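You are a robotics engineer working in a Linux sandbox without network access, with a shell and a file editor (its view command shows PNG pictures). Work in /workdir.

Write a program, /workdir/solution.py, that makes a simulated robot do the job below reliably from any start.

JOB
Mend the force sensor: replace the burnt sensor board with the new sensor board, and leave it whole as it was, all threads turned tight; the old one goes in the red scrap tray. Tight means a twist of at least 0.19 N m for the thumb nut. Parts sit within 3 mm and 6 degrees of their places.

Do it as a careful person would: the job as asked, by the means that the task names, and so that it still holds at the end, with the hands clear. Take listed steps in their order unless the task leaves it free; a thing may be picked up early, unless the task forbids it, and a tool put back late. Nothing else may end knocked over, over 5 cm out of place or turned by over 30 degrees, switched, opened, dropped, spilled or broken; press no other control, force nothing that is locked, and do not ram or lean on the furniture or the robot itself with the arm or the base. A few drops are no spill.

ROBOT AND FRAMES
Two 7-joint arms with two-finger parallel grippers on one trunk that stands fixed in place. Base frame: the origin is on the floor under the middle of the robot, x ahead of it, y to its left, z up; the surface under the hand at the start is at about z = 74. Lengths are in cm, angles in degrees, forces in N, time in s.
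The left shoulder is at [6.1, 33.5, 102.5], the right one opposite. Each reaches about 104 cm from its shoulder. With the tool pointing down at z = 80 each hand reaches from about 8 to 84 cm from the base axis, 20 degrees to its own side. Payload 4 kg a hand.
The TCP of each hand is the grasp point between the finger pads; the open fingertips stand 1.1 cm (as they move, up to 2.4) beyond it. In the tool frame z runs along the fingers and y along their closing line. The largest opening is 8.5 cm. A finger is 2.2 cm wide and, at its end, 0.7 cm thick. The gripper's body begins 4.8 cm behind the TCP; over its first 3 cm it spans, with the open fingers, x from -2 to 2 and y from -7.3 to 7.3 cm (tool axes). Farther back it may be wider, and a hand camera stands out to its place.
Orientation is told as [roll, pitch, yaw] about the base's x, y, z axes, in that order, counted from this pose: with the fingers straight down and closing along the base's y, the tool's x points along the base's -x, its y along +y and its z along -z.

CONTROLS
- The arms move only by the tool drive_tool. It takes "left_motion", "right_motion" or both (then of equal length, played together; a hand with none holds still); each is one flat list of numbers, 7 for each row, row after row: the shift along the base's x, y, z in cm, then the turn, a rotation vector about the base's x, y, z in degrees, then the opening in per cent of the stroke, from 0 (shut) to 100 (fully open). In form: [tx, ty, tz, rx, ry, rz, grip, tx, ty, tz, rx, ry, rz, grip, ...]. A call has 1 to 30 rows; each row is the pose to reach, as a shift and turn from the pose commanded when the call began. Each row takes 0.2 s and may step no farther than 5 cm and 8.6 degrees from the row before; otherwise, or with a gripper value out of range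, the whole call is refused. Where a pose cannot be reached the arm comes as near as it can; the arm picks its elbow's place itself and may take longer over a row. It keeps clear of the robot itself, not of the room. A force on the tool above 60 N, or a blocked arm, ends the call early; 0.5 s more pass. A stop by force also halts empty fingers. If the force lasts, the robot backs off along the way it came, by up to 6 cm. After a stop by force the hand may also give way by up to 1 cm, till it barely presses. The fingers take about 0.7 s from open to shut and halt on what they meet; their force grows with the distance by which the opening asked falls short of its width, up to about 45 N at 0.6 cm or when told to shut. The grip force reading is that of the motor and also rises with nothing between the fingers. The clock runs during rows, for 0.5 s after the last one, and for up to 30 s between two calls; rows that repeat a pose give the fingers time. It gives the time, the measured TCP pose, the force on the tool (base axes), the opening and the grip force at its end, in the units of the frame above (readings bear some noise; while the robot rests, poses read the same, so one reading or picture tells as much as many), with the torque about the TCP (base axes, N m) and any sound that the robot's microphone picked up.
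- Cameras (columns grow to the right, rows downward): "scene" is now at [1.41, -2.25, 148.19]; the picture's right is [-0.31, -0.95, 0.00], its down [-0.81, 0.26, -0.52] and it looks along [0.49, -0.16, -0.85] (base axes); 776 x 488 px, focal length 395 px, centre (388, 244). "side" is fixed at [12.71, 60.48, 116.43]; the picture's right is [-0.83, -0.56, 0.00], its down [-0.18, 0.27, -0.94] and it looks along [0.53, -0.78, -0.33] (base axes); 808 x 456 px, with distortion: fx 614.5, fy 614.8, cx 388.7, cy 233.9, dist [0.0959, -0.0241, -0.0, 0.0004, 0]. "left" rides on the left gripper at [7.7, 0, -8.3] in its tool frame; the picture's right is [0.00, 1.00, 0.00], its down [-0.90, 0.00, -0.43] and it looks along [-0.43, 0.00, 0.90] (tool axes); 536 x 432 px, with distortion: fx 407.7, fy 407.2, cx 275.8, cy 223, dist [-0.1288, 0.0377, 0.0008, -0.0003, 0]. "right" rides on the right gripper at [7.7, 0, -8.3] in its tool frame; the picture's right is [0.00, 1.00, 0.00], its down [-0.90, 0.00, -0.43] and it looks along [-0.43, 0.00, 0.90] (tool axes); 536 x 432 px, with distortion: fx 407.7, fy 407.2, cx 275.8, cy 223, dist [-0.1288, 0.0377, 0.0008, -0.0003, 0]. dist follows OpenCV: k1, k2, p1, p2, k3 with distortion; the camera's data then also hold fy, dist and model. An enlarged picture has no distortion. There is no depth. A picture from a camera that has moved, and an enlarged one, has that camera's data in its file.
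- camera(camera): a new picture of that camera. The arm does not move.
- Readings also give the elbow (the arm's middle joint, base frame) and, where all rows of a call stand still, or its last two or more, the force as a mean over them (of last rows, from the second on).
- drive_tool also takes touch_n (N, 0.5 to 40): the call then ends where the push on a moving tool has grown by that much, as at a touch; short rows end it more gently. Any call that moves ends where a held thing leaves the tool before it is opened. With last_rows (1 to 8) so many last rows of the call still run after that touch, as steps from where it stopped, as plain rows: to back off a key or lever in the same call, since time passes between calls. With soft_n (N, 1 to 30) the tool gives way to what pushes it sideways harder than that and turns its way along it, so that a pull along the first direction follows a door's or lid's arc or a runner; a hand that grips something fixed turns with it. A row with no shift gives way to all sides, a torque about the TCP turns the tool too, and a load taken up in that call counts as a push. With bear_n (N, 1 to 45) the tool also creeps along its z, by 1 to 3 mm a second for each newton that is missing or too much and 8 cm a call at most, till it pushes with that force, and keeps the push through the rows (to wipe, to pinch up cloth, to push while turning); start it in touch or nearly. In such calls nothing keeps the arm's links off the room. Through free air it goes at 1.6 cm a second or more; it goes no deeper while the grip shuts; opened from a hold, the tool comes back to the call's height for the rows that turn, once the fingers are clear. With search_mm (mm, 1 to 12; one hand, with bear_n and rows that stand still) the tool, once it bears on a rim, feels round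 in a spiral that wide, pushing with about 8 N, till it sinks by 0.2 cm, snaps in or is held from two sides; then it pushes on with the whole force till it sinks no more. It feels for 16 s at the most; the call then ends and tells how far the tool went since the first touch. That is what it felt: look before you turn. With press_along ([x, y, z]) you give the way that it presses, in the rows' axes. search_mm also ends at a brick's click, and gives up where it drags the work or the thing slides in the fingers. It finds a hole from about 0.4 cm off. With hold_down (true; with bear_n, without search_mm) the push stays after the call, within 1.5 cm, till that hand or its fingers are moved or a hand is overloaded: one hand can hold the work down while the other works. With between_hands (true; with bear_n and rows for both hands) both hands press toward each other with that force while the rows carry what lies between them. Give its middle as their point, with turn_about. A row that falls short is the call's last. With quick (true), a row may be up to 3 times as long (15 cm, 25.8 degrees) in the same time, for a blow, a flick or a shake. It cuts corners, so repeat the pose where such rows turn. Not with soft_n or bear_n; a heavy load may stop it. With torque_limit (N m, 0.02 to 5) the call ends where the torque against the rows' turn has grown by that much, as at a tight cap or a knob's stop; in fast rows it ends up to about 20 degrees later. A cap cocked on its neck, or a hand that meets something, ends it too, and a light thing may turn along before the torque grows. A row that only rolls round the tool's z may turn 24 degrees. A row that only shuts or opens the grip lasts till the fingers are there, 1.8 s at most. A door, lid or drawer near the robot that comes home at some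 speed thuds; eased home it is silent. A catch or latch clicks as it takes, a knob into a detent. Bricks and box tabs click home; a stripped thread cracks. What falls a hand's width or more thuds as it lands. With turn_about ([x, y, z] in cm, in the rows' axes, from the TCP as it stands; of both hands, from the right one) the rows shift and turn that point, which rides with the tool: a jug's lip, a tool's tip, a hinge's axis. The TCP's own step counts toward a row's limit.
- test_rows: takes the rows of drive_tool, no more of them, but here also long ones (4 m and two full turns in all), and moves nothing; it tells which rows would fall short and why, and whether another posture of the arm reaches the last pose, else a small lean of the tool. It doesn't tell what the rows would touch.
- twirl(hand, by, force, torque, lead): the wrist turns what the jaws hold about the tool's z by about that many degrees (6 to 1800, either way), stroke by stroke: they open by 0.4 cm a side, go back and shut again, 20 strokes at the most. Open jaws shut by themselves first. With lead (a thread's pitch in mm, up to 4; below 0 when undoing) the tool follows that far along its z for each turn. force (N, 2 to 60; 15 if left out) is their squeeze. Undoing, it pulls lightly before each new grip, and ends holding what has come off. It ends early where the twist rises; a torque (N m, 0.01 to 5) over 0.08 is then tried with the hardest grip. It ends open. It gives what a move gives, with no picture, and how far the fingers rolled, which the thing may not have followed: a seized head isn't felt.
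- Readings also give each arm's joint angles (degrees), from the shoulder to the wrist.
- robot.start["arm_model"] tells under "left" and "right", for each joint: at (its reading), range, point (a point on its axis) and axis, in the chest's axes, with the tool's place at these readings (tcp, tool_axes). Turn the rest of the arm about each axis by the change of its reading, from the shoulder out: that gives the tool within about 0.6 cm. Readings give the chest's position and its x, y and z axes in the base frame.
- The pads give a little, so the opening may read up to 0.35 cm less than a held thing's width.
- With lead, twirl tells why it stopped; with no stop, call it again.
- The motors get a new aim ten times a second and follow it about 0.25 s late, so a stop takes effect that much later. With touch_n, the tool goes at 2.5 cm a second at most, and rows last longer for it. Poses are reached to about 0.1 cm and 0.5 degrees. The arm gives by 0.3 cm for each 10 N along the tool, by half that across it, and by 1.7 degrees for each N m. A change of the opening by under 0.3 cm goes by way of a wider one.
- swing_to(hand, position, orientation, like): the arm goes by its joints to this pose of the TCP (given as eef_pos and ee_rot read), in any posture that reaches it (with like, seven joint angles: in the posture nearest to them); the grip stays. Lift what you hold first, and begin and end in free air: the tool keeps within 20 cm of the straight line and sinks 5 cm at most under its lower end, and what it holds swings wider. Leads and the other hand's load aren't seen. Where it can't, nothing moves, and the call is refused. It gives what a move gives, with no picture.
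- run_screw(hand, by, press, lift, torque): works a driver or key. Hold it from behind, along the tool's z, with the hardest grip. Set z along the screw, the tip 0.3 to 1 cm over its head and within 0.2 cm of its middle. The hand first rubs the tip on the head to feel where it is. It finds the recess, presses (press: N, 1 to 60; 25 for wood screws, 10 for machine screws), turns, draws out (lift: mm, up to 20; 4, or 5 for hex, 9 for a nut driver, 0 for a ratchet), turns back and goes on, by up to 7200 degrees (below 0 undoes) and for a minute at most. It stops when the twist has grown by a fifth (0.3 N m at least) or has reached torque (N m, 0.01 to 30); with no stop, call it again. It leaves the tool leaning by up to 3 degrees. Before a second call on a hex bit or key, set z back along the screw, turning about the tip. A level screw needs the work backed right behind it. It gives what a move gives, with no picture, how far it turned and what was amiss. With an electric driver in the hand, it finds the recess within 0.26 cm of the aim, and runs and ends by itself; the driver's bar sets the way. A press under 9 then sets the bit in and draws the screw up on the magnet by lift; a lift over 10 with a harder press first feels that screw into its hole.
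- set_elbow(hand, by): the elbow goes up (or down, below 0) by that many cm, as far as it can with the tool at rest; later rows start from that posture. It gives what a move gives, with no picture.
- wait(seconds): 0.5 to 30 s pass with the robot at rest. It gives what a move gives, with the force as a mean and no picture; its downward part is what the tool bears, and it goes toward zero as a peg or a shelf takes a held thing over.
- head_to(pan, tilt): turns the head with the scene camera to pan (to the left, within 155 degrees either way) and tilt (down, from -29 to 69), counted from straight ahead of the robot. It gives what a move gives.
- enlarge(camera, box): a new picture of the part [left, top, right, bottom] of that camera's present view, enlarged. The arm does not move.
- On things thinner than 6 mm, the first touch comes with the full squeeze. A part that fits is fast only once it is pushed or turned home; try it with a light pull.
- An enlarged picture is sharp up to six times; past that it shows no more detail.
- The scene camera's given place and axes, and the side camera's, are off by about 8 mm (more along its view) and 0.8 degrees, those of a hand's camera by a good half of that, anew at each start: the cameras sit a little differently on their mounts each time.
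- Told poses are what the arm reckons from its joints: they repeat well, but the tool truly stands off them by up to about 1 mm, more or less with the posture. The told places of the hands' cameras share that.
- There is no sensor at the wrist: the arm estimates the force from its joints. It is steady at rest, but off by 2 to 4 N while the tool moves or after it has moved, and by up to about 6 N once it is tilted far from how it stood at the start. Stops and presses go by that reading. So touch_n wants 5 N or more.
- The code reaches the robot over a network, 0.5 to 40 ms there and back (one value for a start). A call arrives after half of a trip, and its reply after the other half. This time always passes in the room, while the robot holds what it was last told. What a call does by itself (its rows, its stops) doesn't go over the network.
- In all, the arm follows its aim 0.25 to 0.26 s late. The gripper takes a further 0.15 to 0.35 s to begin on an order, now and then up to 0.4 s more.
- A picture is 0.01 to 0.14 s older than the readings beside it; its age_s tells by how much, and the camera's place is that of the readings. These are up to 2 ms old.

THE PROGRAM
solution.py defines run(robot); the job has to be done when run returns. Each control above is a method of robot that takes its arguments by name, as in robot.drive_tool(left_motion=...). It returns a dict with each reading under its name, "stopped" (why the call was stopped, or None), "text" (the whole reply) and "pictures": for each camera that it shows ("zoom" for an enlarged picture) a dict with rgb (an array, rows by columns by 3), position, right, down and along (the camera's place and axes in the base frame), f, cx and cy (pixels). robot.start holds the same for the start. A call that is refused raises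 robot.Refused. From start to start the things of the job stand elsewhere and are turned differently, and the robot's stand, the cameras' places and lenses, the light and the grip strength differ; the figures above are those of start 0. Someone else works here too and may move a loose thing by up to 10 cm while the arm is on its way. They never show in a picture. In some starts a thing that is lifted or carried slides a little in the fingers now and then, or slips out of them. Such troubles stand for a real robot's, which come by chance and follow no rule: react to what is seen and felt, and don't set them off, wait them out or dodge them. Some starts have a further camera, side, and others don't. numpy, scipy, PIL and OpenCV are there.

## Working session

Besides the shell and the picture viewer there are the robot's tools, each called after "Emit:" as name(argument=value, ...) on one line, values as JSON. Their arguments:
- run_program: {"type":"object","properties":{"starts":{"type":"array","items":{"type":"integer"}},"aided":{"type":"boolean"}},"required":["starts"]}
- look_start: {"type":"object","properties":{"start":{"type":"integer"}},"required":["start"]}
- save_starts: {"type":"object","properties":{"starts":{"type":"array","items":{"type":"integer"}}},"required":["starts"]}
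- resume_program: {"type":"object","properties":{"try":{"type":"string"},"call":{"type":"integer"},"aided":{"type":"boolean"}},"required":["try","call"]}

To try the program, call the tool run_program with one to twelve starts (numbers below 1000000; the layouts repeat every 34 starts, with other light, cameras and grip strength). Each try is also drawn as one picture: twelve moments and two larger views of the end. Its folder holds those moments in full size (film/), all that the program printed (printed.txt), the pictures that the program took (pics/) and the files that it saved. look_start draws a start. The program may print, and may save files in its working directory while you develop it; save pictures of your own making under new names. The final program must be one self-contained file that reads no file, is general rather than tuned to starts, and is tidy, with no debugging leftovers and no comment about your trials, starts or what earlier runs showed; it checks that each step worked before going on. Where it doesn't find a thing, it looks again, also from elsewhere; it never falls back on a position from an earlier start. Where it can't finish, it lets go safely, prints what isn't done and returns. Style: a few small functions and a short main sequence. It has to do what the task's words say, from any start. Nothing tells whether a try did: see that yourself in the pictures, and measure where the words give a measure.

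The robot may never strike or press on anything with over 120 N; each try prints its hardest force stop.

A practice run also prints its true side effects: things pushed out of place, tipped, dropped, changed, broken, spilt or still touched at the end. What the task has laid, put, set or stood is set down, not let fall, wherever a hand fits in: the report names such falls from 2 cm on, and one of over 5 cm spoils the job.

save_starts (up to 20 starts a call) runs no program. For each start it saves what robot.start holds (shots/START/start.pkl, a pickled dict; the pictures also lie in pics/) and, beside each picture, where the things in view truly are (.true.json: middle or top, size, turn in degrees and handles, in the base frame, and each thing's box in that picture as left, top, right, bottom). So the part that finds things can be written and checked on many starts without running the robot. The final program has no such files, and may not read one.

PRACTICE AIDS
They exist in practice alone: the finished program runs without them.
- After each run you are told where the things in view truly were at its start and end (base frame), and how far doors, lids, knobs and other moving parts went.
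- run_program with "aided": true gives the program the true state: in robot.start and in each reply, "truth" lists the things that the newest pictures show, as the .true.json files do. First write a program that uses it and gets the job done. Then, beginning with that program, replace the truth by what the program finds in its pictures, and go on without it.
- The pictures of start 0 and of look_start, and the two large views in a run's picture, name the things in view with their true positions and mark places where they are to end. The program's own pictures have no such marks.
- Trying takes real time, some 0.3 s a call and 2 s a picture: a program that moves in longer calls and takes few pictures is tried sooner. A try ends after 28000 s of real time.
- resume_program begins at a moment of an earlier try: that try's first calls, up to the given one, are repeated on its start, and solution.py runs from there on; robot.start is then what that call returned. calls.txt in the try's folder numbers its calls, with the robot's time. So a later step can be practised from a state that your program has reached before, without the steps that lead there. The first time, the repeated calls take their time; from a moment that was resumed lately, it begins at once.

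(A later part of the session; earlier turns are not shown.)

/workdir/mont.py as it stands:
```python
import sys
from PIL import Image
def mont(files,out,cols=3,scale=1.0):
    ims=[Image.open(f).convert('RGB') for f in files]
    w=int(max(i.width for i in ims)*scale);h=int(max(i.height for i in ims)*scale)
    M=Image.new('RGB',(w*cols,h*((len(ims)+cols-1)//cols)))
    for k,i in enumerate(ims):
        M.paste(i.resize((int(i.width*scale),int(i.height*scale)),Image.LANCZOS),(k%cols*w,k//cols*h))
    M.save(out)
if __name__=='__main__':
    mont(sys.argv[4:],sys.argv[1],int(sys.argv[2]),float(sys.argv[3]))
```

Emit:
run_program(starts=[0], aided=true)

```text
start 0: the program ran to its end; ended at 4 s after 7 calls; force stops 0; side effects: none; picture: runs/004_start0/film.png
truly, at the start (base frame, cm): new sensor board middle [56.5, -20.3, 74.5], turned 108.0 degrees; spacer frame middle [64.5, -15.0, 78.5], turned -90.0 degrees; measuring cross middle [64.5, -15.0, 79.6], turned -90.0 degrees; dust seal middle [64.5, -15.0, 80.6], turned -90.0 degrees; tool plate middle [64.5, -15.0, 82.0], turned -90.0 degrees; thumb nut middle [64.5, -11.2, 83.0], turned -90.0 degrees; thumb nut middle [64.5, -18.8, 83.0], turned -90.0 degrees; burnt sensor board middle [64.5, -15.0, 77.5], turned -90.0 degrees; red scrap tray top [76.0, 15.0, 74.4], turned -90.0 degrees; sensor housing middle [64.5, -15.0, 78.5], turned -90.0 degrees; tennis ball middle [69.4, -50.8, 77.7], turned -82.0 degrees
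truly, at the end (base frame, cm): new sensor board middle [56.5, -20.3, 74.5], turned 108.0 degrees; spacer frame middle [64.5, -15.0, 78.5], turned -90.0 degrees; measuring cross middle [64.5, -15.0, 79.6], turned -90.0 degrees; dust seal middle [64.5, -15.0, 80.6], turned -90.0 degrees; tool plate middle [64.5, -15.0, 82.0], turned -90.0 degrees; thumb nut middle [64.5, -11.2, 83.0], turned -90.0 degrees; thumb nut middle [64.5, -18.8, 83.0], turned -90.0 degrees; burnt sensor board middle [64.5, -15.0, 77.5], turned -90.0 degrees; red scrap tray top [76.0, 15.0, 74.4], turned -90.0 degrees; sensor housing middle [64.5, -15.0, 78.5], turned -90.0 degrees; red scrap tray middle [76.0, 15.0, 75.5], turned -90.0 degrees; tennis ball middle [69.4, -50.8, 77.7], turned -82.0 degrees; white dish middle [69.4, -50.8, 75.2], turned -82.0 degrees; leaflet middle [97.7, -24.8, 87.3], turned -96.0 degrees
y([-0.827 , -0.5623,  0.    ]), 'down': array([-0.184 ,  0.2706, -0.9449]), 'along': array([ 0.5313, -0.7814, -0.3272]), 'f': 3316.3, 'cx': 418.5, 'cy': 49.4, 'age_s': 0.088, 'rgb': (455, 808, 3)}
time_s: 1.3
left_eef_pos: [44.66, 10.79, 108.75]
left_ee_rot: [0.0, 0.1, 0.0]
left_force: [-0.1, 0.2, 0.1]
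left_ft_torque: [0.11, -0.05, 0.02]
left_width: 8.53
left_finger_force: 0.0
left_joint angles: [14.7, 20.0, -22.3, 76.0, 7.4, 85.5, 143.6]
left_elbow: [19.8, 30.0, 142.08]
right_eef_pos: [45.45, -29.81, 108.53]
right_ee_rot: [0.0, -0.1, 0.0]
right_force: [-0.9, -0.1, 0.2]
right_ft_torque: [-0.01, -0.06, 0.01]
right_width: 8.53
right_finger_force: 0.1
right_joint angles: [-44.8, 31.2, -82.3, 84.7, 30.9, 90.5, 144.1]
right_elbow: [20.29, -48.69, 138.8]
chest position: [-0.01, -0.0, 102.49]
chest axes: [[1.0, 0.0, 0.0], [0.0, 1.0, 0.0], [0.0, 0.0, 1.0]]
head pan, tilt: [-12.0, 40.0] []
time_s: 4.3
left_eef_pos: [39.67, 35.8, 108.77]
left_ee_rot: [-0.1, -0.1, -0.1]
left_force: [0.8, 1.1, -0.8]
left_ft_torque: [-0.11, 0.21, -0.01]
left_width: 8.53
left_finger_force: 0.0
left_joint angles: [-58.8, 9.8, -62.7, 93.6, 8.7, 81.8, 175.3]
left_elbow: [8.7, 39.09, 144.0]
right_eef_pos: [56.92, -15.01, 94.49]
right_ee_rot: [0.0, 0.0, 0.0]
right_force: [-0.1, -2.0, 1.4]
right_ft_torque: [0.23, -0.15, 0.08]
right_width: 8.53
right_finger_force: 0.1
right_joint angles: [-9.7, 50.3, -63.2, 73.5, 44.0, 81.3, 129.7]
right_elbow: [37.4, -39.3, 129.8]
left joints allow a turn about the tool's z of: [60.0, -360.0]
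right joints allow a turn about the tool's z of: [360.0, -50.0]
chest position: [-0.01, -0.0, 102.49]
chest axes: [[1.0, 0.0, 0.0], [0.0, 1.0, 0.0], [0.0, 0.0, 1.0]]
head pan, tilt: [-12.0, 40.0] [] ['stopped', 'text', 'time_s', 'left_eef_pos', 'left_ee_rot', 'left_force', 'left_ft_torque', 'left_width', 'left_finger_force', 'left_joint angles', 'left_elbow', 'right_eef_pos', 'right_ee_rot', 'right_force', 'right_ft_torque', 'right_width', 'right_finger_force', 'right_joint angles', 'right_elbow', "left joints allow a turn about the tool's z of", "right joints allow a turn about the tool's z of", 'chest position', 'chest axes', 'head pan, tilt', 'truth', 'pictures']
1.99 times; it has an f, cx and cy of its own {'position': array([ 49.18, -15.02, 102.93]), 'right': array([1.2e-03, 1.0e+00, 2.0e-04]), 'down': array([ 0.9027, -0.0011,  0.4302]), 'along': array([ 4.302e-01, -3.000e-04, -9.027e-01]), 'f': 812.9, 'cx': 267.3, 'cy': 94.3, 'age_s': 0.041, 'rgb': (434, 536, 3)}
```

```bash
cd /workdir && ls runs/004_start0/pics; cat runs/004_start0/calls.txt; python3 mont.py v/a.png 2 1 runs/004_start0/pics/*zoom.png runs/004_start0/pics/00[1-9]_right.png
```

```text
000_left.json
000_left.png
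000_right.json
000_right.png
000_scene.json
000_scene.png
000_side.json
000_side.png
001_zoom.json
001_zoom.png
003_scene.json
003_scene.png
004_zoom.json
004_zoom.png
006_right.json
006_right.png
007_zoom.json
007_zoom.png
1 0.1 s enlarge
2 1.3 s head_to
3 1.3 s camera
4 1.4 s enlarge
5 4.3 s drive_tool
6 4.3 s camera
7 4.3 s enlarge
```

View /workdir/v/a.png

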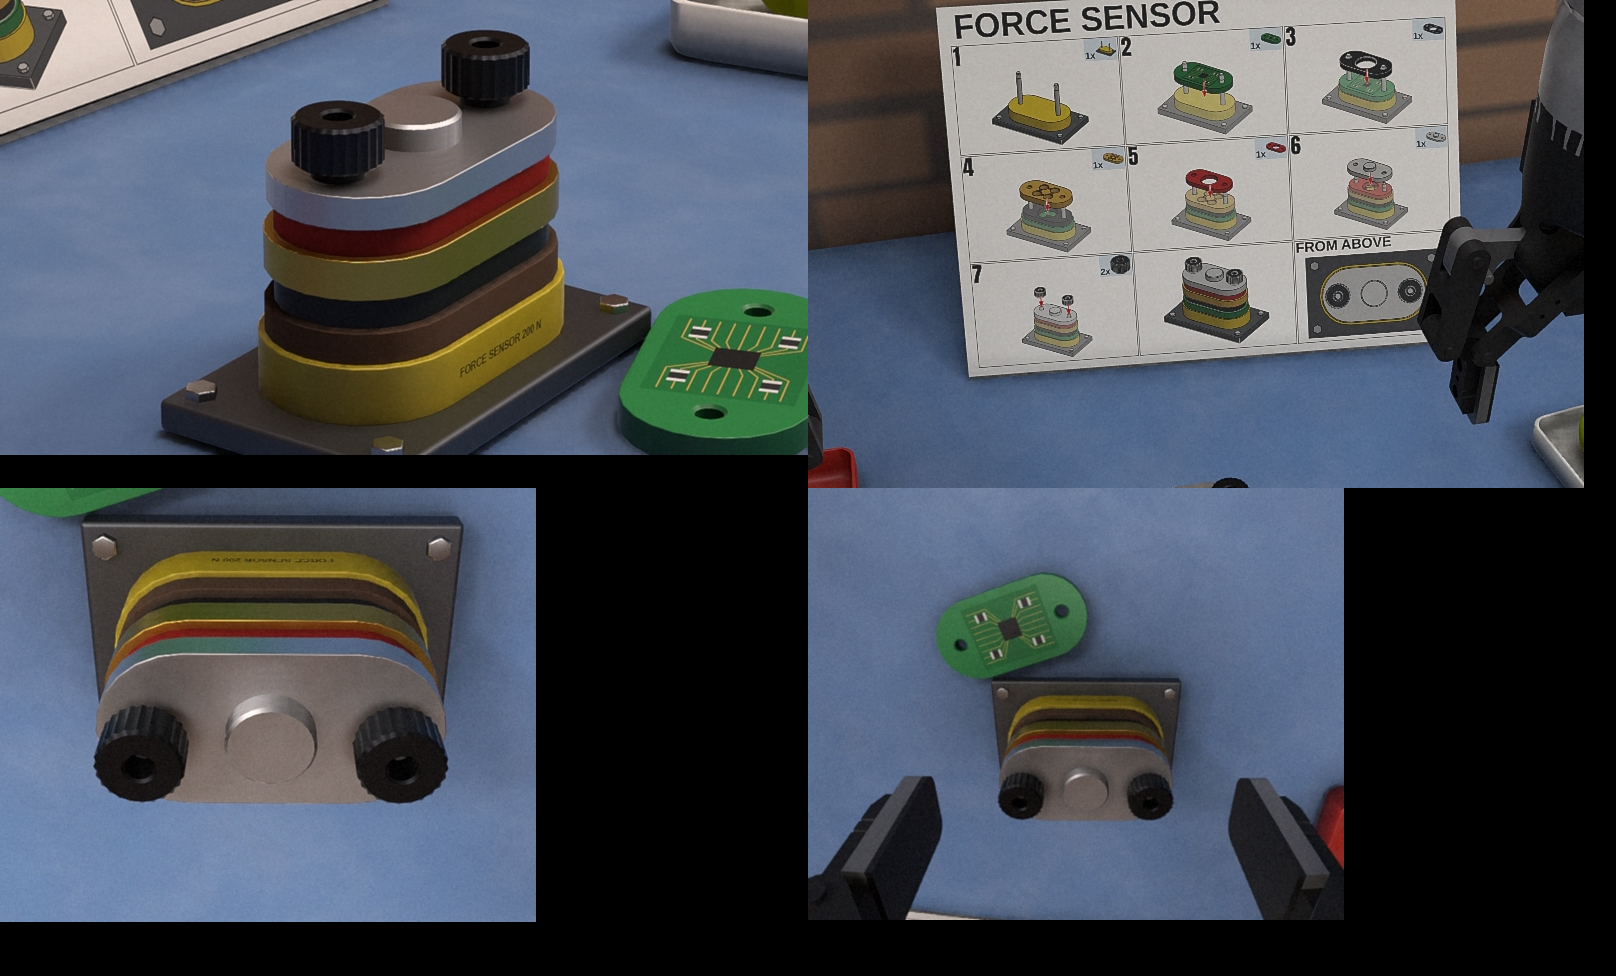

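```bash
cd /workdir && mkdir -p dev && cat > dev/lib0.py <<'E'
import numpy as np, pickle
from scipy.spatial.transform import Rotation as Rot
np.set_printoptions(precision=3,suppress=True,linewidth=160)
DOWN=np.diag([-1.,1,-1])
def rz(a): return Rot.from_euler('z',a,degrees=True)
class Arm:
    def __init__(s,robot,side):
        s.robot,s.side=robot,side; s.take(robot.start); s.grip=100 if s.r[side+'_finger_force']<3 and s.width>8.3 else (0 if s.r[side+'_finger_force']>8 else s.width/8.5*100)
    def take(s,r):
        s.r=r; s.pos=np.array(r[s.side+'_eef_pos']); s.rot=Rot.from_euler('xyz',r[s.side+'_ee_rot'],degrees=True)
        s.width=r[s.side+'_width']; s.force=np.array(r[s.side+'_force']); return r
    def show(s,tag):
        r=s.r;h=s.side
        print(f"{tag}: t={r['time_s']} pos={s.pos} rot={r[h+'_ee_rot']} w={s.width} ff={r[h+'_finger_force']} F={s.force} T={r[h+'_ft_torque']} j={r[h+'_joint angles']} stop={r['stopped']}")
        ex=[l for l in r['text'].split('\n') if not l.startswith(('left_','right_','time_s','chest','head','left joints','right joints'))]
        if ex: print('    ',ex)
    def move(s,pos=None,yaw=None,width=None,step=3.,hold=0,rot=None,**kw):
        d=np.zeros(3) if pos is None else np.array(pos,float)-s.pos
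        if yaw is not None: rot=rz(yaw)
        w=np.zeros(3) if rot is None else (rot*s.rot.inv()).as_rotvec(degrees=True)
        if width is not None: s.grip=float(np.clip(width/8.5*100,0,100))
        n=int(max(1,np.ceil(np.linalg.norm(d)/step),np.ceil(np.linalg.norm(w)/8)))
        n=min(n,30-hold)
        rows=[]
        for k in list(range(1,n+1))+[n]*hold: rows+=[*(d*k/n),*(w*k/n),s.grip]
        return s.take(s.robot.drive_tool(**{s.side+'_motion':[float(v) for v in rows]},**kw))
    def up(s,dz,**kw): return s.move(s.pos+[0,0,dz],**kw)
    def pic(s): return s.robot.camera(camera=s.side)
def proj(p,X):
    d=np.array(X,float)-p['position']; z=d@p['along']
    return p['cx']+p['f']*(d@p['right'])/z, p['cy']+p['f']*(d@p['down'])/z
def box(p,X,w):
    u,v=proj(p,X); H,W=p['rgb'].shape[:2]; h=w*H/W
    return [int(u-w/2),int(v-h/2),int(u+w/2),int(v+h/2)]
def tr(r,name): return [(t['centre'],t['yaw'],t['tilt']) for t in r['truth'] if t['name']==name and 'centre' in t]
E
cat > dev/e1.py <<'E'
def run(robot):
    a=Arm(robot,'right'); l=Arm(robot,'left'); side=robot.start['pictures']['side']
    l.move([35,35,105],yaw=45)
    a.move([42,-25,80],yaw=-90); a.show('above')
    for w in (8.5,7,5.8,5.2,3.6,2.6,0):
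        a.move([42,-25,77.2],width=w,hold=5)
        a.move([42,-25,74.5],step=0.1,touch_n=6); a.show(f'touch {w}')
        a.move([42,-25,77.5])
    a.move([42,-25,90],width=4)
    a.move([64.5,-18.8,90]); a.pic()
    a.move([64.5,-18.8,85.1],step=1); a.show('at nut'); a.pic()
    robot.enlarge(camera='side',box=box(side,[64.5,-17,83],130))
    for k in range(8):
        r=a.take(robot.twirl(hand='right',by=-360,lead=-1.5,force=30)); a.show('twirl')
        print(tr(robot.enlarge(camera='side',box=box(side,[64.5,-17,83],130)),'thumb nut'))
        if r['right_finger_force']>5 and a.width<2.8: break
E
cat dev/lib0.py dev/e1.py > solution.py
```

```text
(no output)
```

Emit:
run_program(starts=[0], aided=true)

```text
start 0: the program ran to its end; ended at 312 s after 43 calls; force stops 0; side effects: fs nut1 is still touched; picture: runs/005_start0/film.png
truly, at the start (base frame, cm): new sensor board middle [56.5, -20.3, 74.5], turned 108.0 degrees; spacer frame middle [64.5, -15.0, 78.5], turned -90.0 degrees; measuring cross middle [64.5, -15.0, 79.6], turned -90.0 degrees; dust seal middle [64.5, -15.0, 80.6], turned -90.0 degrees; tool plate middle [64.5, -15.0, 82.0], turned -90.0 degrees; thumb nut middle [64.5, -11.2, 83.0], turned -90.0 degrees; thumb nut middle [64.5, -18.8, 83.0], turned -90.0 degrees; burnt sensor board middle [64.5, -15.0, 77.5], turned -90.0 degrees; red scrap tray top [76.0, 15.0, 74.4], turned -90.0 degrees; sensor housing middle [64.5, -15.0, 78.5], turned -90.0 degrees; tennis ball middle [69.4, -50.8, 77.7], turned -82.0 degrees
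truly, at the end (base frame, cm): new sensor board middle [56.5, -20.3, 74.5], turned 108.0 degrees; spacer frame middle [64.5, -15.0, 78.5], turned -90.0 degrees; measuring cross middle [64.5, -15.0, 79.6], turned -90.0 degrees; dust seal middle [64.5, -15.0, 80.6], turned -90.0 degrees; tool plate middle [64.5, -15.0, 82.0], turned -90.0 degrees; thumb nut middle [64.5, -11.2, 83.0], turned -90.0 degrees; thumb nut middle [64.5, -18.8, 84.3], turned 17.0 degrees; burnt sensor board middle [64.5, -15.0, 77.5], turned -90.0 degrees; red scrap tray top [76.0, 15.0, 74.4], turned -90.0 degrees; sensor housing middle [64.5, -15.0, 78.5], turned -90.0 degrees; leaflet middle [97.7, -24.8, 87.3], turned -96.0 degrees; tennis ball middle [69.4, -50.8, 77.7], turned -82.0 degrees; white dish middle [69.4, -50.8, 75.2], turned -82.0 degrees; red scrap tray middle [76.0, 15.0, 75.5], turned -90.0 degrees
 row's line, as far along as the tool got
     ["stopped in row 11 (right hand): the force on the tool changed by as much as was asked; the commanded pose now lies on the row's line, as far along as the tool got"]
at nut: t=53.8 pos=[ 64.52 -18.83  85.13] rot=[-0.1, -0.1, -90.1] w=3.99 ff=0.0 F=[0.5 0.3 2.3] T=[-0.08, 0.06, 0.11] j=[-2.5, 54.7, -36.1, 65.4, 31.0, 69.0, 57.3] stop=None
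twirl: t=95.5 pos=[ 64.51 -18.79  85.36] rot=[-0.5, 0.2, -90.5] w=3.89 ff=0.0 F=[ 0.  -0.6  1. ] T=[0.12, 0.08, 0.07] j=[1.1, 52.7, -27.2, 64.9, 22.8, 67.7, 62.0] stop=None
     ['fingers rolled: -360.0', 'strokes: 4']
[([64.5, -11.2, 83.0], -90.0, 0), ([64.5, -18.8, 83.1], -91.0, 0)]
twirl: t=137.1 pos=[ 64.53 -18.8   85.57] rot=[-0.8, 0.0, -90.4] w=3.89 ff=0.0 F=[ 2.4 -1.1  0.9] T=[0.08, 0.37, 0.06] j=[3.1, 52.0, -22.6, 64.5, 18.8, 67.7, 64.5] stop=None
     ['fingers rolled: -360.0', 'strokes: 4']
[([64.5, -11.2, 83.0], -90.0, 0), ([64.5, -18.8, 83.2], -91.0, 0)]
twirl: t=178.7 pos=[ 64.54 -18.77  85.67] rot=[-1.1, -0.3, -90.4] w=3.89 ff=0.0 F=[ 0.8 -0.5  2.2] T=[-0.03, 0.06, -0.07] j=[4.4, 51.8, -20.1, 63.9, 16.8, 68.2, 65.7] stop=None
     ['fingers rolled: -360.0', 'strokes: 4']
[([64.5, -11.2, 83.0], -90.0, 0), ([64.5, -18.8, 83.4], -91.0, 0)]
twirl: t=220.2 pos=[ 64.52 -18.73  85.9 ] rot=[-1.0, -0.4, -90.3] w=3.89 ff=0.0 F=[ 0.9 -1.3  1.3] T=[0.06, 0.19, -0.03] j=[5.1, 51.4, -18.8, 63.9, 15.8, 68.1, 66.3] stop=None
     ['fingers rolled: -360.0', 'strokes: 4']
[([64.5, -11.2, 83.0], -90.0, 0), ([64.5, -18.8, 83.5], -91.0, 0)]
twirl: t=261.7 pos=[ 64.53 -18.76  86.07] rot=[-0.8, -0.3, -90.2] w=3.89 ff=0.1 F=[0.6 0.5 1.1] T=[-0.15, 0.08, 0.23] j=[5.3, 51.1, -18.2, 64.0, 15.3, 68.0, 66.7] stop=None
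     ['fingers rolled: -360.0', 'strokes: 4']
[([64.5, -11.2, 83.0], -90.0, 0), ([64.5, -18.8, 83.6], -92.0, 0)]
twirl: t=303.2 pos=[ 64.52 -18.74  86.28] rot=[-0.9, -0.8, -90.0] w=3.89 ff=0.1 F=[-1.5  0.   1.4] T=[0.08, -0.34, 0.02] j=[5.8, 51.0, -17.7, 63.5, 15.2, 68.7, 67.0] stop=None
     ['fingers rolled: -360.0', 'strokes: 4']
[([64.5, -11.2, 83.0], -90.0, 0), ([64.5, -18.8, 83.7], -93.0, 0)]
twirl: t=311.7 pos=[ 64.53 -18.76  86.86] rot=[-0.6, 1.1, 19.8] w=2.6 ff=45.0 F=[ 1.4 -0.5  0.6] T=[-0.06, 0.15, 0.13] j=[-3.6, 55.7, -41.7, 62.7, 35.3, 74.4, 165.2] stop=it has come off its thread and is still held
     ['fingers rolled: -110.0', 'strokes: 2', 'stopped: it has come off its thread and is still held']
[([64.5, -11.2, 83.0], -90.0, 0), ([64.5, -18.8, 84.3], 17.0, 2)]
```

```bash
cd /workdir; grep touch runs/005_start0/printed.txt | cut -c1-130; ls runs/005_start0/pics | grep png; python3 mont.py v/a.png 2 0.9 $(ls runs/005_start0/pics/*zoom.png | sed -n '1p;$p') runs/005_start0/pics/0[1-9]*_right.png
```

```text
touch 8.5: t=12.6 pos=[ 42.   -24.96  75.1 ] rot=[-0.1, -0.1, -90.1] w=8.53 ff=0.3 F=[ 1.4 -1.8  2.3] T=[0.27, 0.26, 0.19] j=[-6.8
touch 7: t=19.4 pos=[ 41.99 -25.04  75.61] rot=[0.0, -0.1, -90.2] w=7.03 ff=0.1 F=[ 0.5 -0.3  1.5] T=[0.03, 0.02, 0.22] j=[-7.3, 4
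touch 5.8: t=25.6 pos=[ 41.97 -25.03  75.94] rot=[0.0, -0.1, -90.2] w=5.84 ff=0.1 F=[ 0.3 -1.3  2.5] T=[0.12, 0.02, 0.29] j=[-7.5,
touch 5.2: t=31.6 pos=[ 42.05 -24.96  76.03] rot=[0.0, -0.1, -90.2] w=5.25 ff=0.2 F=[ 0.3 -2.2  2.6] T=[0.31, 0.05, 0.14] j=[-7.6,
touch 3.6: t=37.2 pos=[ 42.02 -24.97  76.29] rot=[0.1, -0.1, -90.2] w=3.63 ff=0.8 F=[-1.1 -1.   1.5] T=[0.11, -0.37, 0.05] j=[-7.8
touch 2.6: t=42.7 pos=[ 42.09 -25.03  76.37] rot=[0.1, -0.1, -90.2] w=2.65 ff=0.1 F=[-1.  -1.5  2.3] T=[0.11, -0.23, 0.15] j=[-8.0
touch 0: t=47.9 pos=[ 42.02 -24.99  76.39] rot=[-0.1, 0.0, -90.1] w=0.0 ff=33.5 F=[-0.1 -1.5  3. ] T=[0.11, -0.05, 0.15] j=[-8.1, 
000_left.png
000_right.png
000_scene.png
000_side.png
034_right.png
037_right.png
038_zoom.png
041_zoom.png
044_zoom.png
047_zoom.png
050_zoom.png
053_zoom.png
056_zoom.png
058_zoom.png
```

View /workdir/v/a.png

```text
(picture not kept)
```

```bash
cd /workdir && cat > dev/e2.py <<'E'
def tip(w): return float(np.interp(w,[0,2.6,3.6,5.2,5.8,7,8.5],[2.41,2.39,2.31,2.07,1.95,1.63,1.1]))
def run(robot):
    a=Arm(robot,'right'); side=robot.camera(camera='side')['pictures']['side']
    def sz(X,w=150): return robot.enlarge(camera='side',box=box(side,X,w))
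    a.grip=0
    a.up(1.5); a.move([64.5,-18.8,89],yaw=-90); a.show('lifted'); print(tr(a.pic(),'thumb nut'))
    def putnut(x,y):
        a.move([x,y,89]); a.move([x,y,78.2]); a.move([x,y,76.4],step=.1,touch_n=6); a.show('nut down')
        a.move(width=4.2,hold=3); a.up(4); print(tr(a.pic(),'thumb nut')); a.move([x,y,90])
    putnut(42,-8)
    a.move([64.5,-11.2,90]); a.pic(); a.move([64.5,-11.2,85.45],step=1)
    for k in range(3):
        r=a.take(robot.twirl(hand='right',by=-1800,lead=-1.25,force=30)); a.show('twirl')
        if r['stopped']: break
    a.grip=0
    a.up(1.5); a.move([64.5,-11.2,89],yaw=-90); a.show('lifted'); print(tr(a.pic(),'thumb nut'))
    putnut(50,-8)
    for name,z0,w,(x,y) in [('tool plate',81.1,5.6,(55,-36)),('dust seal',80.2,5.2,(45,-36)),('measuring cross',79,5.8,(35,-36)),('spacer frame',78,5.2,(43,-20)),('burnt sensor board',77,5.8,(52,6))]:
        a.move([64.5,-15.8,90],width=w+1.4); a.pic()
        zg=z0+0.25+tip(w)
        a.move([64.5,-15.8,zg],step=1); a.move(width=0,hold=4); a.show('grip '+name); a.pic()
        a.move([64.5,-15.8,zg+83.6-z0],step=.5,touch_n=15); a.show('lift'); print(tr(a.pic(),name)); sz([64.5,-15,81])
        a.move([x,y,a.pos[2]]); a.move([x,y,zg-z0+74.6]); a.move([x,y,zg-z0+73.7],step=.1,touch_n=6); a.show('down')
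        a.move(width=w+1.4,hold=3); a.up(8); print(tr(a.pic(),name)); a.move([x,y,90])
    a.move([64.5,-15.8,90]); a.pic(); sz([64.5,-15,80],135)
    a.move([64.5,-15.8,86]); p=a.pic()['pictures']['right']
    robot.enlarge(camera='right',box=box(p,[64.5,-11.2,83],90))
    robot.enlarge(camera='right',box=box(p,[64.5,-18.8,83],90))
    a.move([64.5,-15.8,90])
E
cat dev/lib0.py dev/e2.py > solution.py; tail -3 runs/005_start0/calls.txt
```

```text
41 303.2 s enlarge
42 311.7 s twirl
43 311.7 s enlarge
```

Emit:
resume_program(try="runs/005_start0", call=42, aided=true)

```text
start 0: the program ran to its end; ended at 663 s after 110 calls; force stops 0; side effects: none; picture: runs/006_start0/film.png
truly, at the start (base frame, cm): new sensor board middle [56.5, -20.3, 74.5], turned 108.0 degrees; spacer frame middle [64.5, -15.0, 78.5], turned -90.0 degrees; measuring cross middle [64.5, -15.0, 79.6], turned -90.0 degrees; dust seal middle [64.5, -15.0, 80.6], turned -90.0 degrees; tool plate middle [64.5, -15.0, 82.0], turned -90.0 degrees; thumb nut middle [64.5, -11.2, 83.0], turned -90.0 degrees; thumb nut middle [64.5, -18.8, 83.0], turned -90.0 degrees; burnt sensor board middle [64.5, -15.0, 77.5], turned -90.0 degrees; red scrap tray top [76.0, 15.0, 74.4], turned -90.0 degrees; sensor housing middle [64.5, -15.0, 78.5], turned -90.0 degrees; tennis ball middle [69.4, -50.8, 77.7], turned -82.0 degrees
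truly, at the end (base frame, cm): new sensor board middle [56.5, -20.3, 74.5], turned 108.0 degrees; spacer frame middle [43.0, -19.2, 74.5], turned -90.0 degrees; measuring cross middle [35.1, -35.1, 74.6], turned -90.0 degrees; dust seal middle [45.0, -35.3, 74.4], turned -90.0 degrees; tool plate middle [55.0, -35.2, 74.9], turned -90.0 degrees; thumb nut middle [50.0, -8.0, 74.9], turned -93.0 degrees; thumb nut middle [42.0, -8.1, 74.9], turned -93.0 degrees; burnt sensor board middle [52.0, 6.9, 74.5], turned -90.0 degrees; red scrap tray top [76.0, 15.0, 74.4], turned -90.0 degrees; sensor housing middle [64.5, -15.0, 78.5], turned -90.0 degrees; leaflet middle [97.7, -24.8, 87.3], turned -96.0 degrees; red scrap tray middle [76.0, 15.0, 75.5], turned -90.0 degrees; tennis ball middle [69.4, -50.8, 77.7], turned -82.0 degrees; white dish middle [69.4, -50.8, 75.2], turned -82.0 degrees
0.06, 0.19] j=[7.0, 52.0, -20.5, 63.2, 17.3, 67.6, 63.2] stop=None
[([64.6, -15.0, 84.2], -90.0, 0)]
down: t=613.1 pos=[ 35.11 -35.99  76.2 ] rot=[0.0, 0.0, -90.0] w=5.8 ff=44.6 F=[-0.3  0.9  0.7] T=[-0.14, -0.16, 0.08] j=[-14.3, 33.4, -10.9, 135.0, 26.7, 13.4, 69.1] stop=stopped in row 9 (right hand): the force on the tool changed by as much as was asked; the commanded pose now lies on the row's line, as far along as the tool got
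     ["stopped in row 9 (right hand): the force on the tool changed by as much as was asked; the commanded pose now lies on the row's line, as far along as the tool got"]
[([35.1, -35.1, 74.6], -90.0, 0)]
grip spacer frame: t=625.0 pos=[ 64.44 -15.85  80.37] rot=[0.4, 0.0, -90.1] w=5.21 ff=44.1 F=[1.1 0.  1.1] T=[-0.07, -0.34, 0.03] j=[6.0, 55.7, -22.2, 67.1, 21.1, 60.6, 60.4] stop=None
lift: t=627.9 pos=[ 64.57 -15.75  85.98] rot=[0.3, 0.1, -90.1] w=5.21 ff=44.2 F=[-0.6 -1.1  1.8] T=[0.13, -0.21, -0.09] j=[5.9, 52.1, -23.2, 63.4, 19.7, 67.7, 61.6] stop=None
[([64.6, -14.9, 84.1], -90.0, 0)]
down: t=633.7 pos=[ 43.01 -20.    76.38] rot=[0.3, 0.0, -90.1] w=5.21 ff=44.2 F=[-0.7  0.1  0.1] T=[0.02, -0.1, 0.25] j=[6.4, 39.6, -18.2, 116.6, 25.7, 27.4, 46.3] stop=stopped in row 9 (right hand): the force on the tool changed by as much as was asked; the commanded pose now lies on the row's line, as far along as the tool got
     ["stopped in row 9 (right hand): the force on the tool changed by as much as was asked; the commanded pose now lies on the row's line, as far along as the tool got"]
[([43.0, -19.2, 74.5], -90.0, 0)]
grip burnt sensor board: t=644.6 pos=[ 64.51 -15.84  79.28] rot=[0.1, 0.1, -90.0] w=5.8 ff=44.6 F=[ 0.2 -1.4  2.2] T=[0.14, 0.04, 0.15] j=[6.0, 56.8, -22.0, 66.9, 21.1, 59.9, 60.6] stop=None
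lift: t=647.9 pos=[ 64.55 -15.83  85.85] rot=[0.1, 0.2, -90.0] w=5.8 ff=44.3 F=[ 1.3 -0.6  0.7] T=[0.17, 0.15, 0.02] j=[5.8, 52.3, -23.2, 63.4, 19.5, 67.7, 61.9] stop=None
[([64.5, -15.0, 84.1], -90.0, 0)]
down: t=654.2 pos=[52.06  6.   76.29] rot=[0.1, 0.1, -90.0] w=5.8 ff=44.5 F=[ 0.  -1.4  0.6] T=[0.16, -0.15, 0.12] j=[30.6, 58.2, -20.0, 69.7, 20.6, 55.3, 36.6] stop=stopped in row 10 (right hand): the force on the tool changed by as much as was asked; the commanded pose now lies on the row's line, as far along as the tool got
     ["stopped in row 10 (right hand): the force on the tool changed by as much as was asked; the commanded pose now lies on the row's line, as far along as the tool got"]
[([52.0, 6.9, 74.5], -90.0, 0)]
```

```bash
cd /workdir; d=$(ls -d runs/* | tail -1); echo $d; cut -c1-210 $d/printed.txt | grep -v 'stopped in row' | sed 's/ j=.*stop/ stop/'; ls $d/pics | grep png | tr '\n' ' '
```

```text
runs/006_start0
lifted: t=315.8 pos=[ 64.55 -18.84  89.02] rot=[-0.1, -0.1, -90.0] w=2.6 ff=44.9 F=[-0.5 -0.8  0.7] T=[0.04, -0.01, 0.01] stop=None
[([64.5, -11.2, 83.0], -90.0, 0), ([64.5, -18.9, 86.5], -93.0, 1)]
[([64.5, -11.2, 83.0], -90.0, 0), ([42.0, -8.1, 74.9], -93.0, 0)]
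twirl: t=406.1 pos=[ 64.5  -11.17  85.82] rot=[-0.7, -0.2, 19.9] w=3.89 ff=0.1 F=[ 0.2 -0.6  1.8] T=[0.29, 0.04, -0.01] stop=None
     ['fingers rolled: -830.0', 'strokes: 6']
twirl: t=478.4 pos=[ 64.49 -11.21  86.07] rot=[-0.4, -0.3, 20.0] w=3.89 ff=0.1 F=[1.  0.2 3.3] T=[-0.13, 0.09, 0.15] stop=None
     ['fingers rolled: -720.0', 'strokes: 5']
twirl: t=547.8 pos=[ 64.47 -11.19  86.93] rot=[0.1, -0.1, 19.9] w=2.6 ff=44.2 F=[ 0.5 -0.1  0.1] T=[0.08, 0.17, 0.24] stop=it has come off its thread and is still h
     ['fingers rolled: -720.0', 'strokes: 5', 'stopped: it has come off its thread and is still held']
lifted: t=551.9 pos=[ 64.51 -11.15  89.02] rot=[0.2, 0.0, -90.0] w=2.6 ff=44.5 F=[-0.6 -1.8  0.1] T=[0.21, -0.21, 0.14] stop=None
[([64.5, -11.2, 86.3], -93.0, 1), ([42.0, -8.1, 74.9], -93.0, 0)]
[([50.0, -8.0, 74.9], -93.0, 0), ([42.0, -8.1, 74.9], -93.0, 0)]
grip tool plate: t=567.0 pos=[ 64.52 -15.75  83.41] rot=[0.2, 0.0, -90.0] w=5.61 ff=44.5 F=[ 0.4 -0.7 -0.2] T=[0.1, -0.07, 0.18] stop=None
lift: t=568.5 pos=[ 64.45 -15.8   85.89] rot=[0.2, 0.0, -90.0] w=5.61 ff=44.5 F=[ 0.2 -1.5 -0.9] T=[0.34, 0.07, -0.13] stop=None
[([64.4, -15.1, 84.5], -90.0, 0)]
[([55.0, -35.2, 74.9], -90.0, 0)]
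grip dust seal: t=585.1 pos=[ 64.47 -15.79  82.47] rot=[0.0, 0.0, -90.0] w=5.21 ff=44.3 F=[0.8 0.6 1.6] T=[0.01, 0.09, 0.17] stop=None
lift: t=587.0 pos=[ 64.55 -15.78  85.98] rot=[0.0, 0.1, -90.0] w=5.21 ff=0.7 F=[ 2.4 -2.4 -0.1] T=[0.44, 0.28, 0.0] stop=None
[([64.6, -15.0, 84.0], -90.0, 1)]
[([45.0, -35.3, 74.4], -90.0, 0)]
grip measuring cross: t=603.9 pos=[ 64.48 -15.88  81.19] rot=[0.0, 0.0, -90.0] w=5.8 ff=44.7 F=[-0.2 -0.2  0.9] T=[0.03, 0.07, 0.1] stop=None
lift: t=606.5 pos=[ 64.58 -15.81  85.83] rot=[0.0, 0.0, -90.0] w=5.8 ff=44.7 F=[-0.5 -0.1 -0.3] T=[0.07, 0.06, 0.19] stop=None
[([64.6, -15.0, 84.2], -90.0, 0)]
[([35.1, -35.1, 74.6], -90.0, 0)]
grip spacer frame: t=625.0 pos=[ 64.44 -15.85  80.37] rot=[0.4, 0.0, -90.1] w=5.21 ff=44.1 F=[1.1 0.  1.1] T=[-0.07, -0.34, 0.03] stop=None
lift: t=627.9 pos=[ 64.57 -15.75  85.98] rot=[0.3, 0.1, -90.1] w=5.21 ff=44.2 F=[-0.6 -1.1  1.8] T=[0.13, -0.21, -0.09] stop=None
[([64.6, -14.9, 84.1], -90.0, 0)]
[([43.0, -19.2, 74.5], -90.0, 0)]
grip burnt sensor board: t=644.6 pos=[ 64.51 -15.84  79.28] rot=[0.1, 0.1, -90.0] w=5.8 ff=44.6 F=[ 0.2 -1.4  2.2] T=[0.14, 0.04, 0.15] stop=None
lift: t=647.9 pos=[ 64.55 -15.83  85.85] rot=[0.1, 0.2, -90.0] w=5.8 ff=44.3 F=[ 1.3 -0.6  0.7] T=[0.17, 0.15, 0.02] stop=None
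[([64.5, -15.0, 84.1], -90.0, 0)]
[([52.0, 6.9, 74.5], -90.0, 0)]
059_side.png 062_right.png 069_right.png 072_right.png 082_right.png 088_right.png 091_right.png 094_right.png 096_right.png 097_zoom.png 104_right.png 107_right.png 110_right.png 112_right.png 113_zoom.png 119_right.png 122_right.png 125_right.png 127_right.png 128_zoom.png 135_right.png 138_right.png 141_right.png 143_right.png 144_zoom.png 150_right.png 153_right.png 157_right.png 159_right.png 160_zoom.png 166_right.png 169_right.png 170_zoom.png 172_right.png 173_zoom.png 174_zoom.png 
```

```bash
cd /workdir && P=runs/006_start0/pics; ls -l --time-style=full-iso $P/*.png | awk '{print $7,$9}' | sed -n '1p;2p;5p;20p;$p'; python3 mont.py v/a.png 4 0.85 $P/{062,069,072,091,096,104,107,112,119,122,127,135,138,143,150,169}_right.png; python3 mont.py v/b.png 2 0.9 $P/{144,170,173,174}_zoom.png
```

```text
00:00:00.000000000 runs/006_start0/pics/059_side.png
00:00:00.000000000 runs/006_start0/pics/062_right.png
00:00:00.000000000 runs/006_start0/pics/082_right.png
00:00:00.000000000 runs/006_start0/pics/128_zoom.png
00:00:00.000000000 runs/006_start0/pics/174_zoom.png
```

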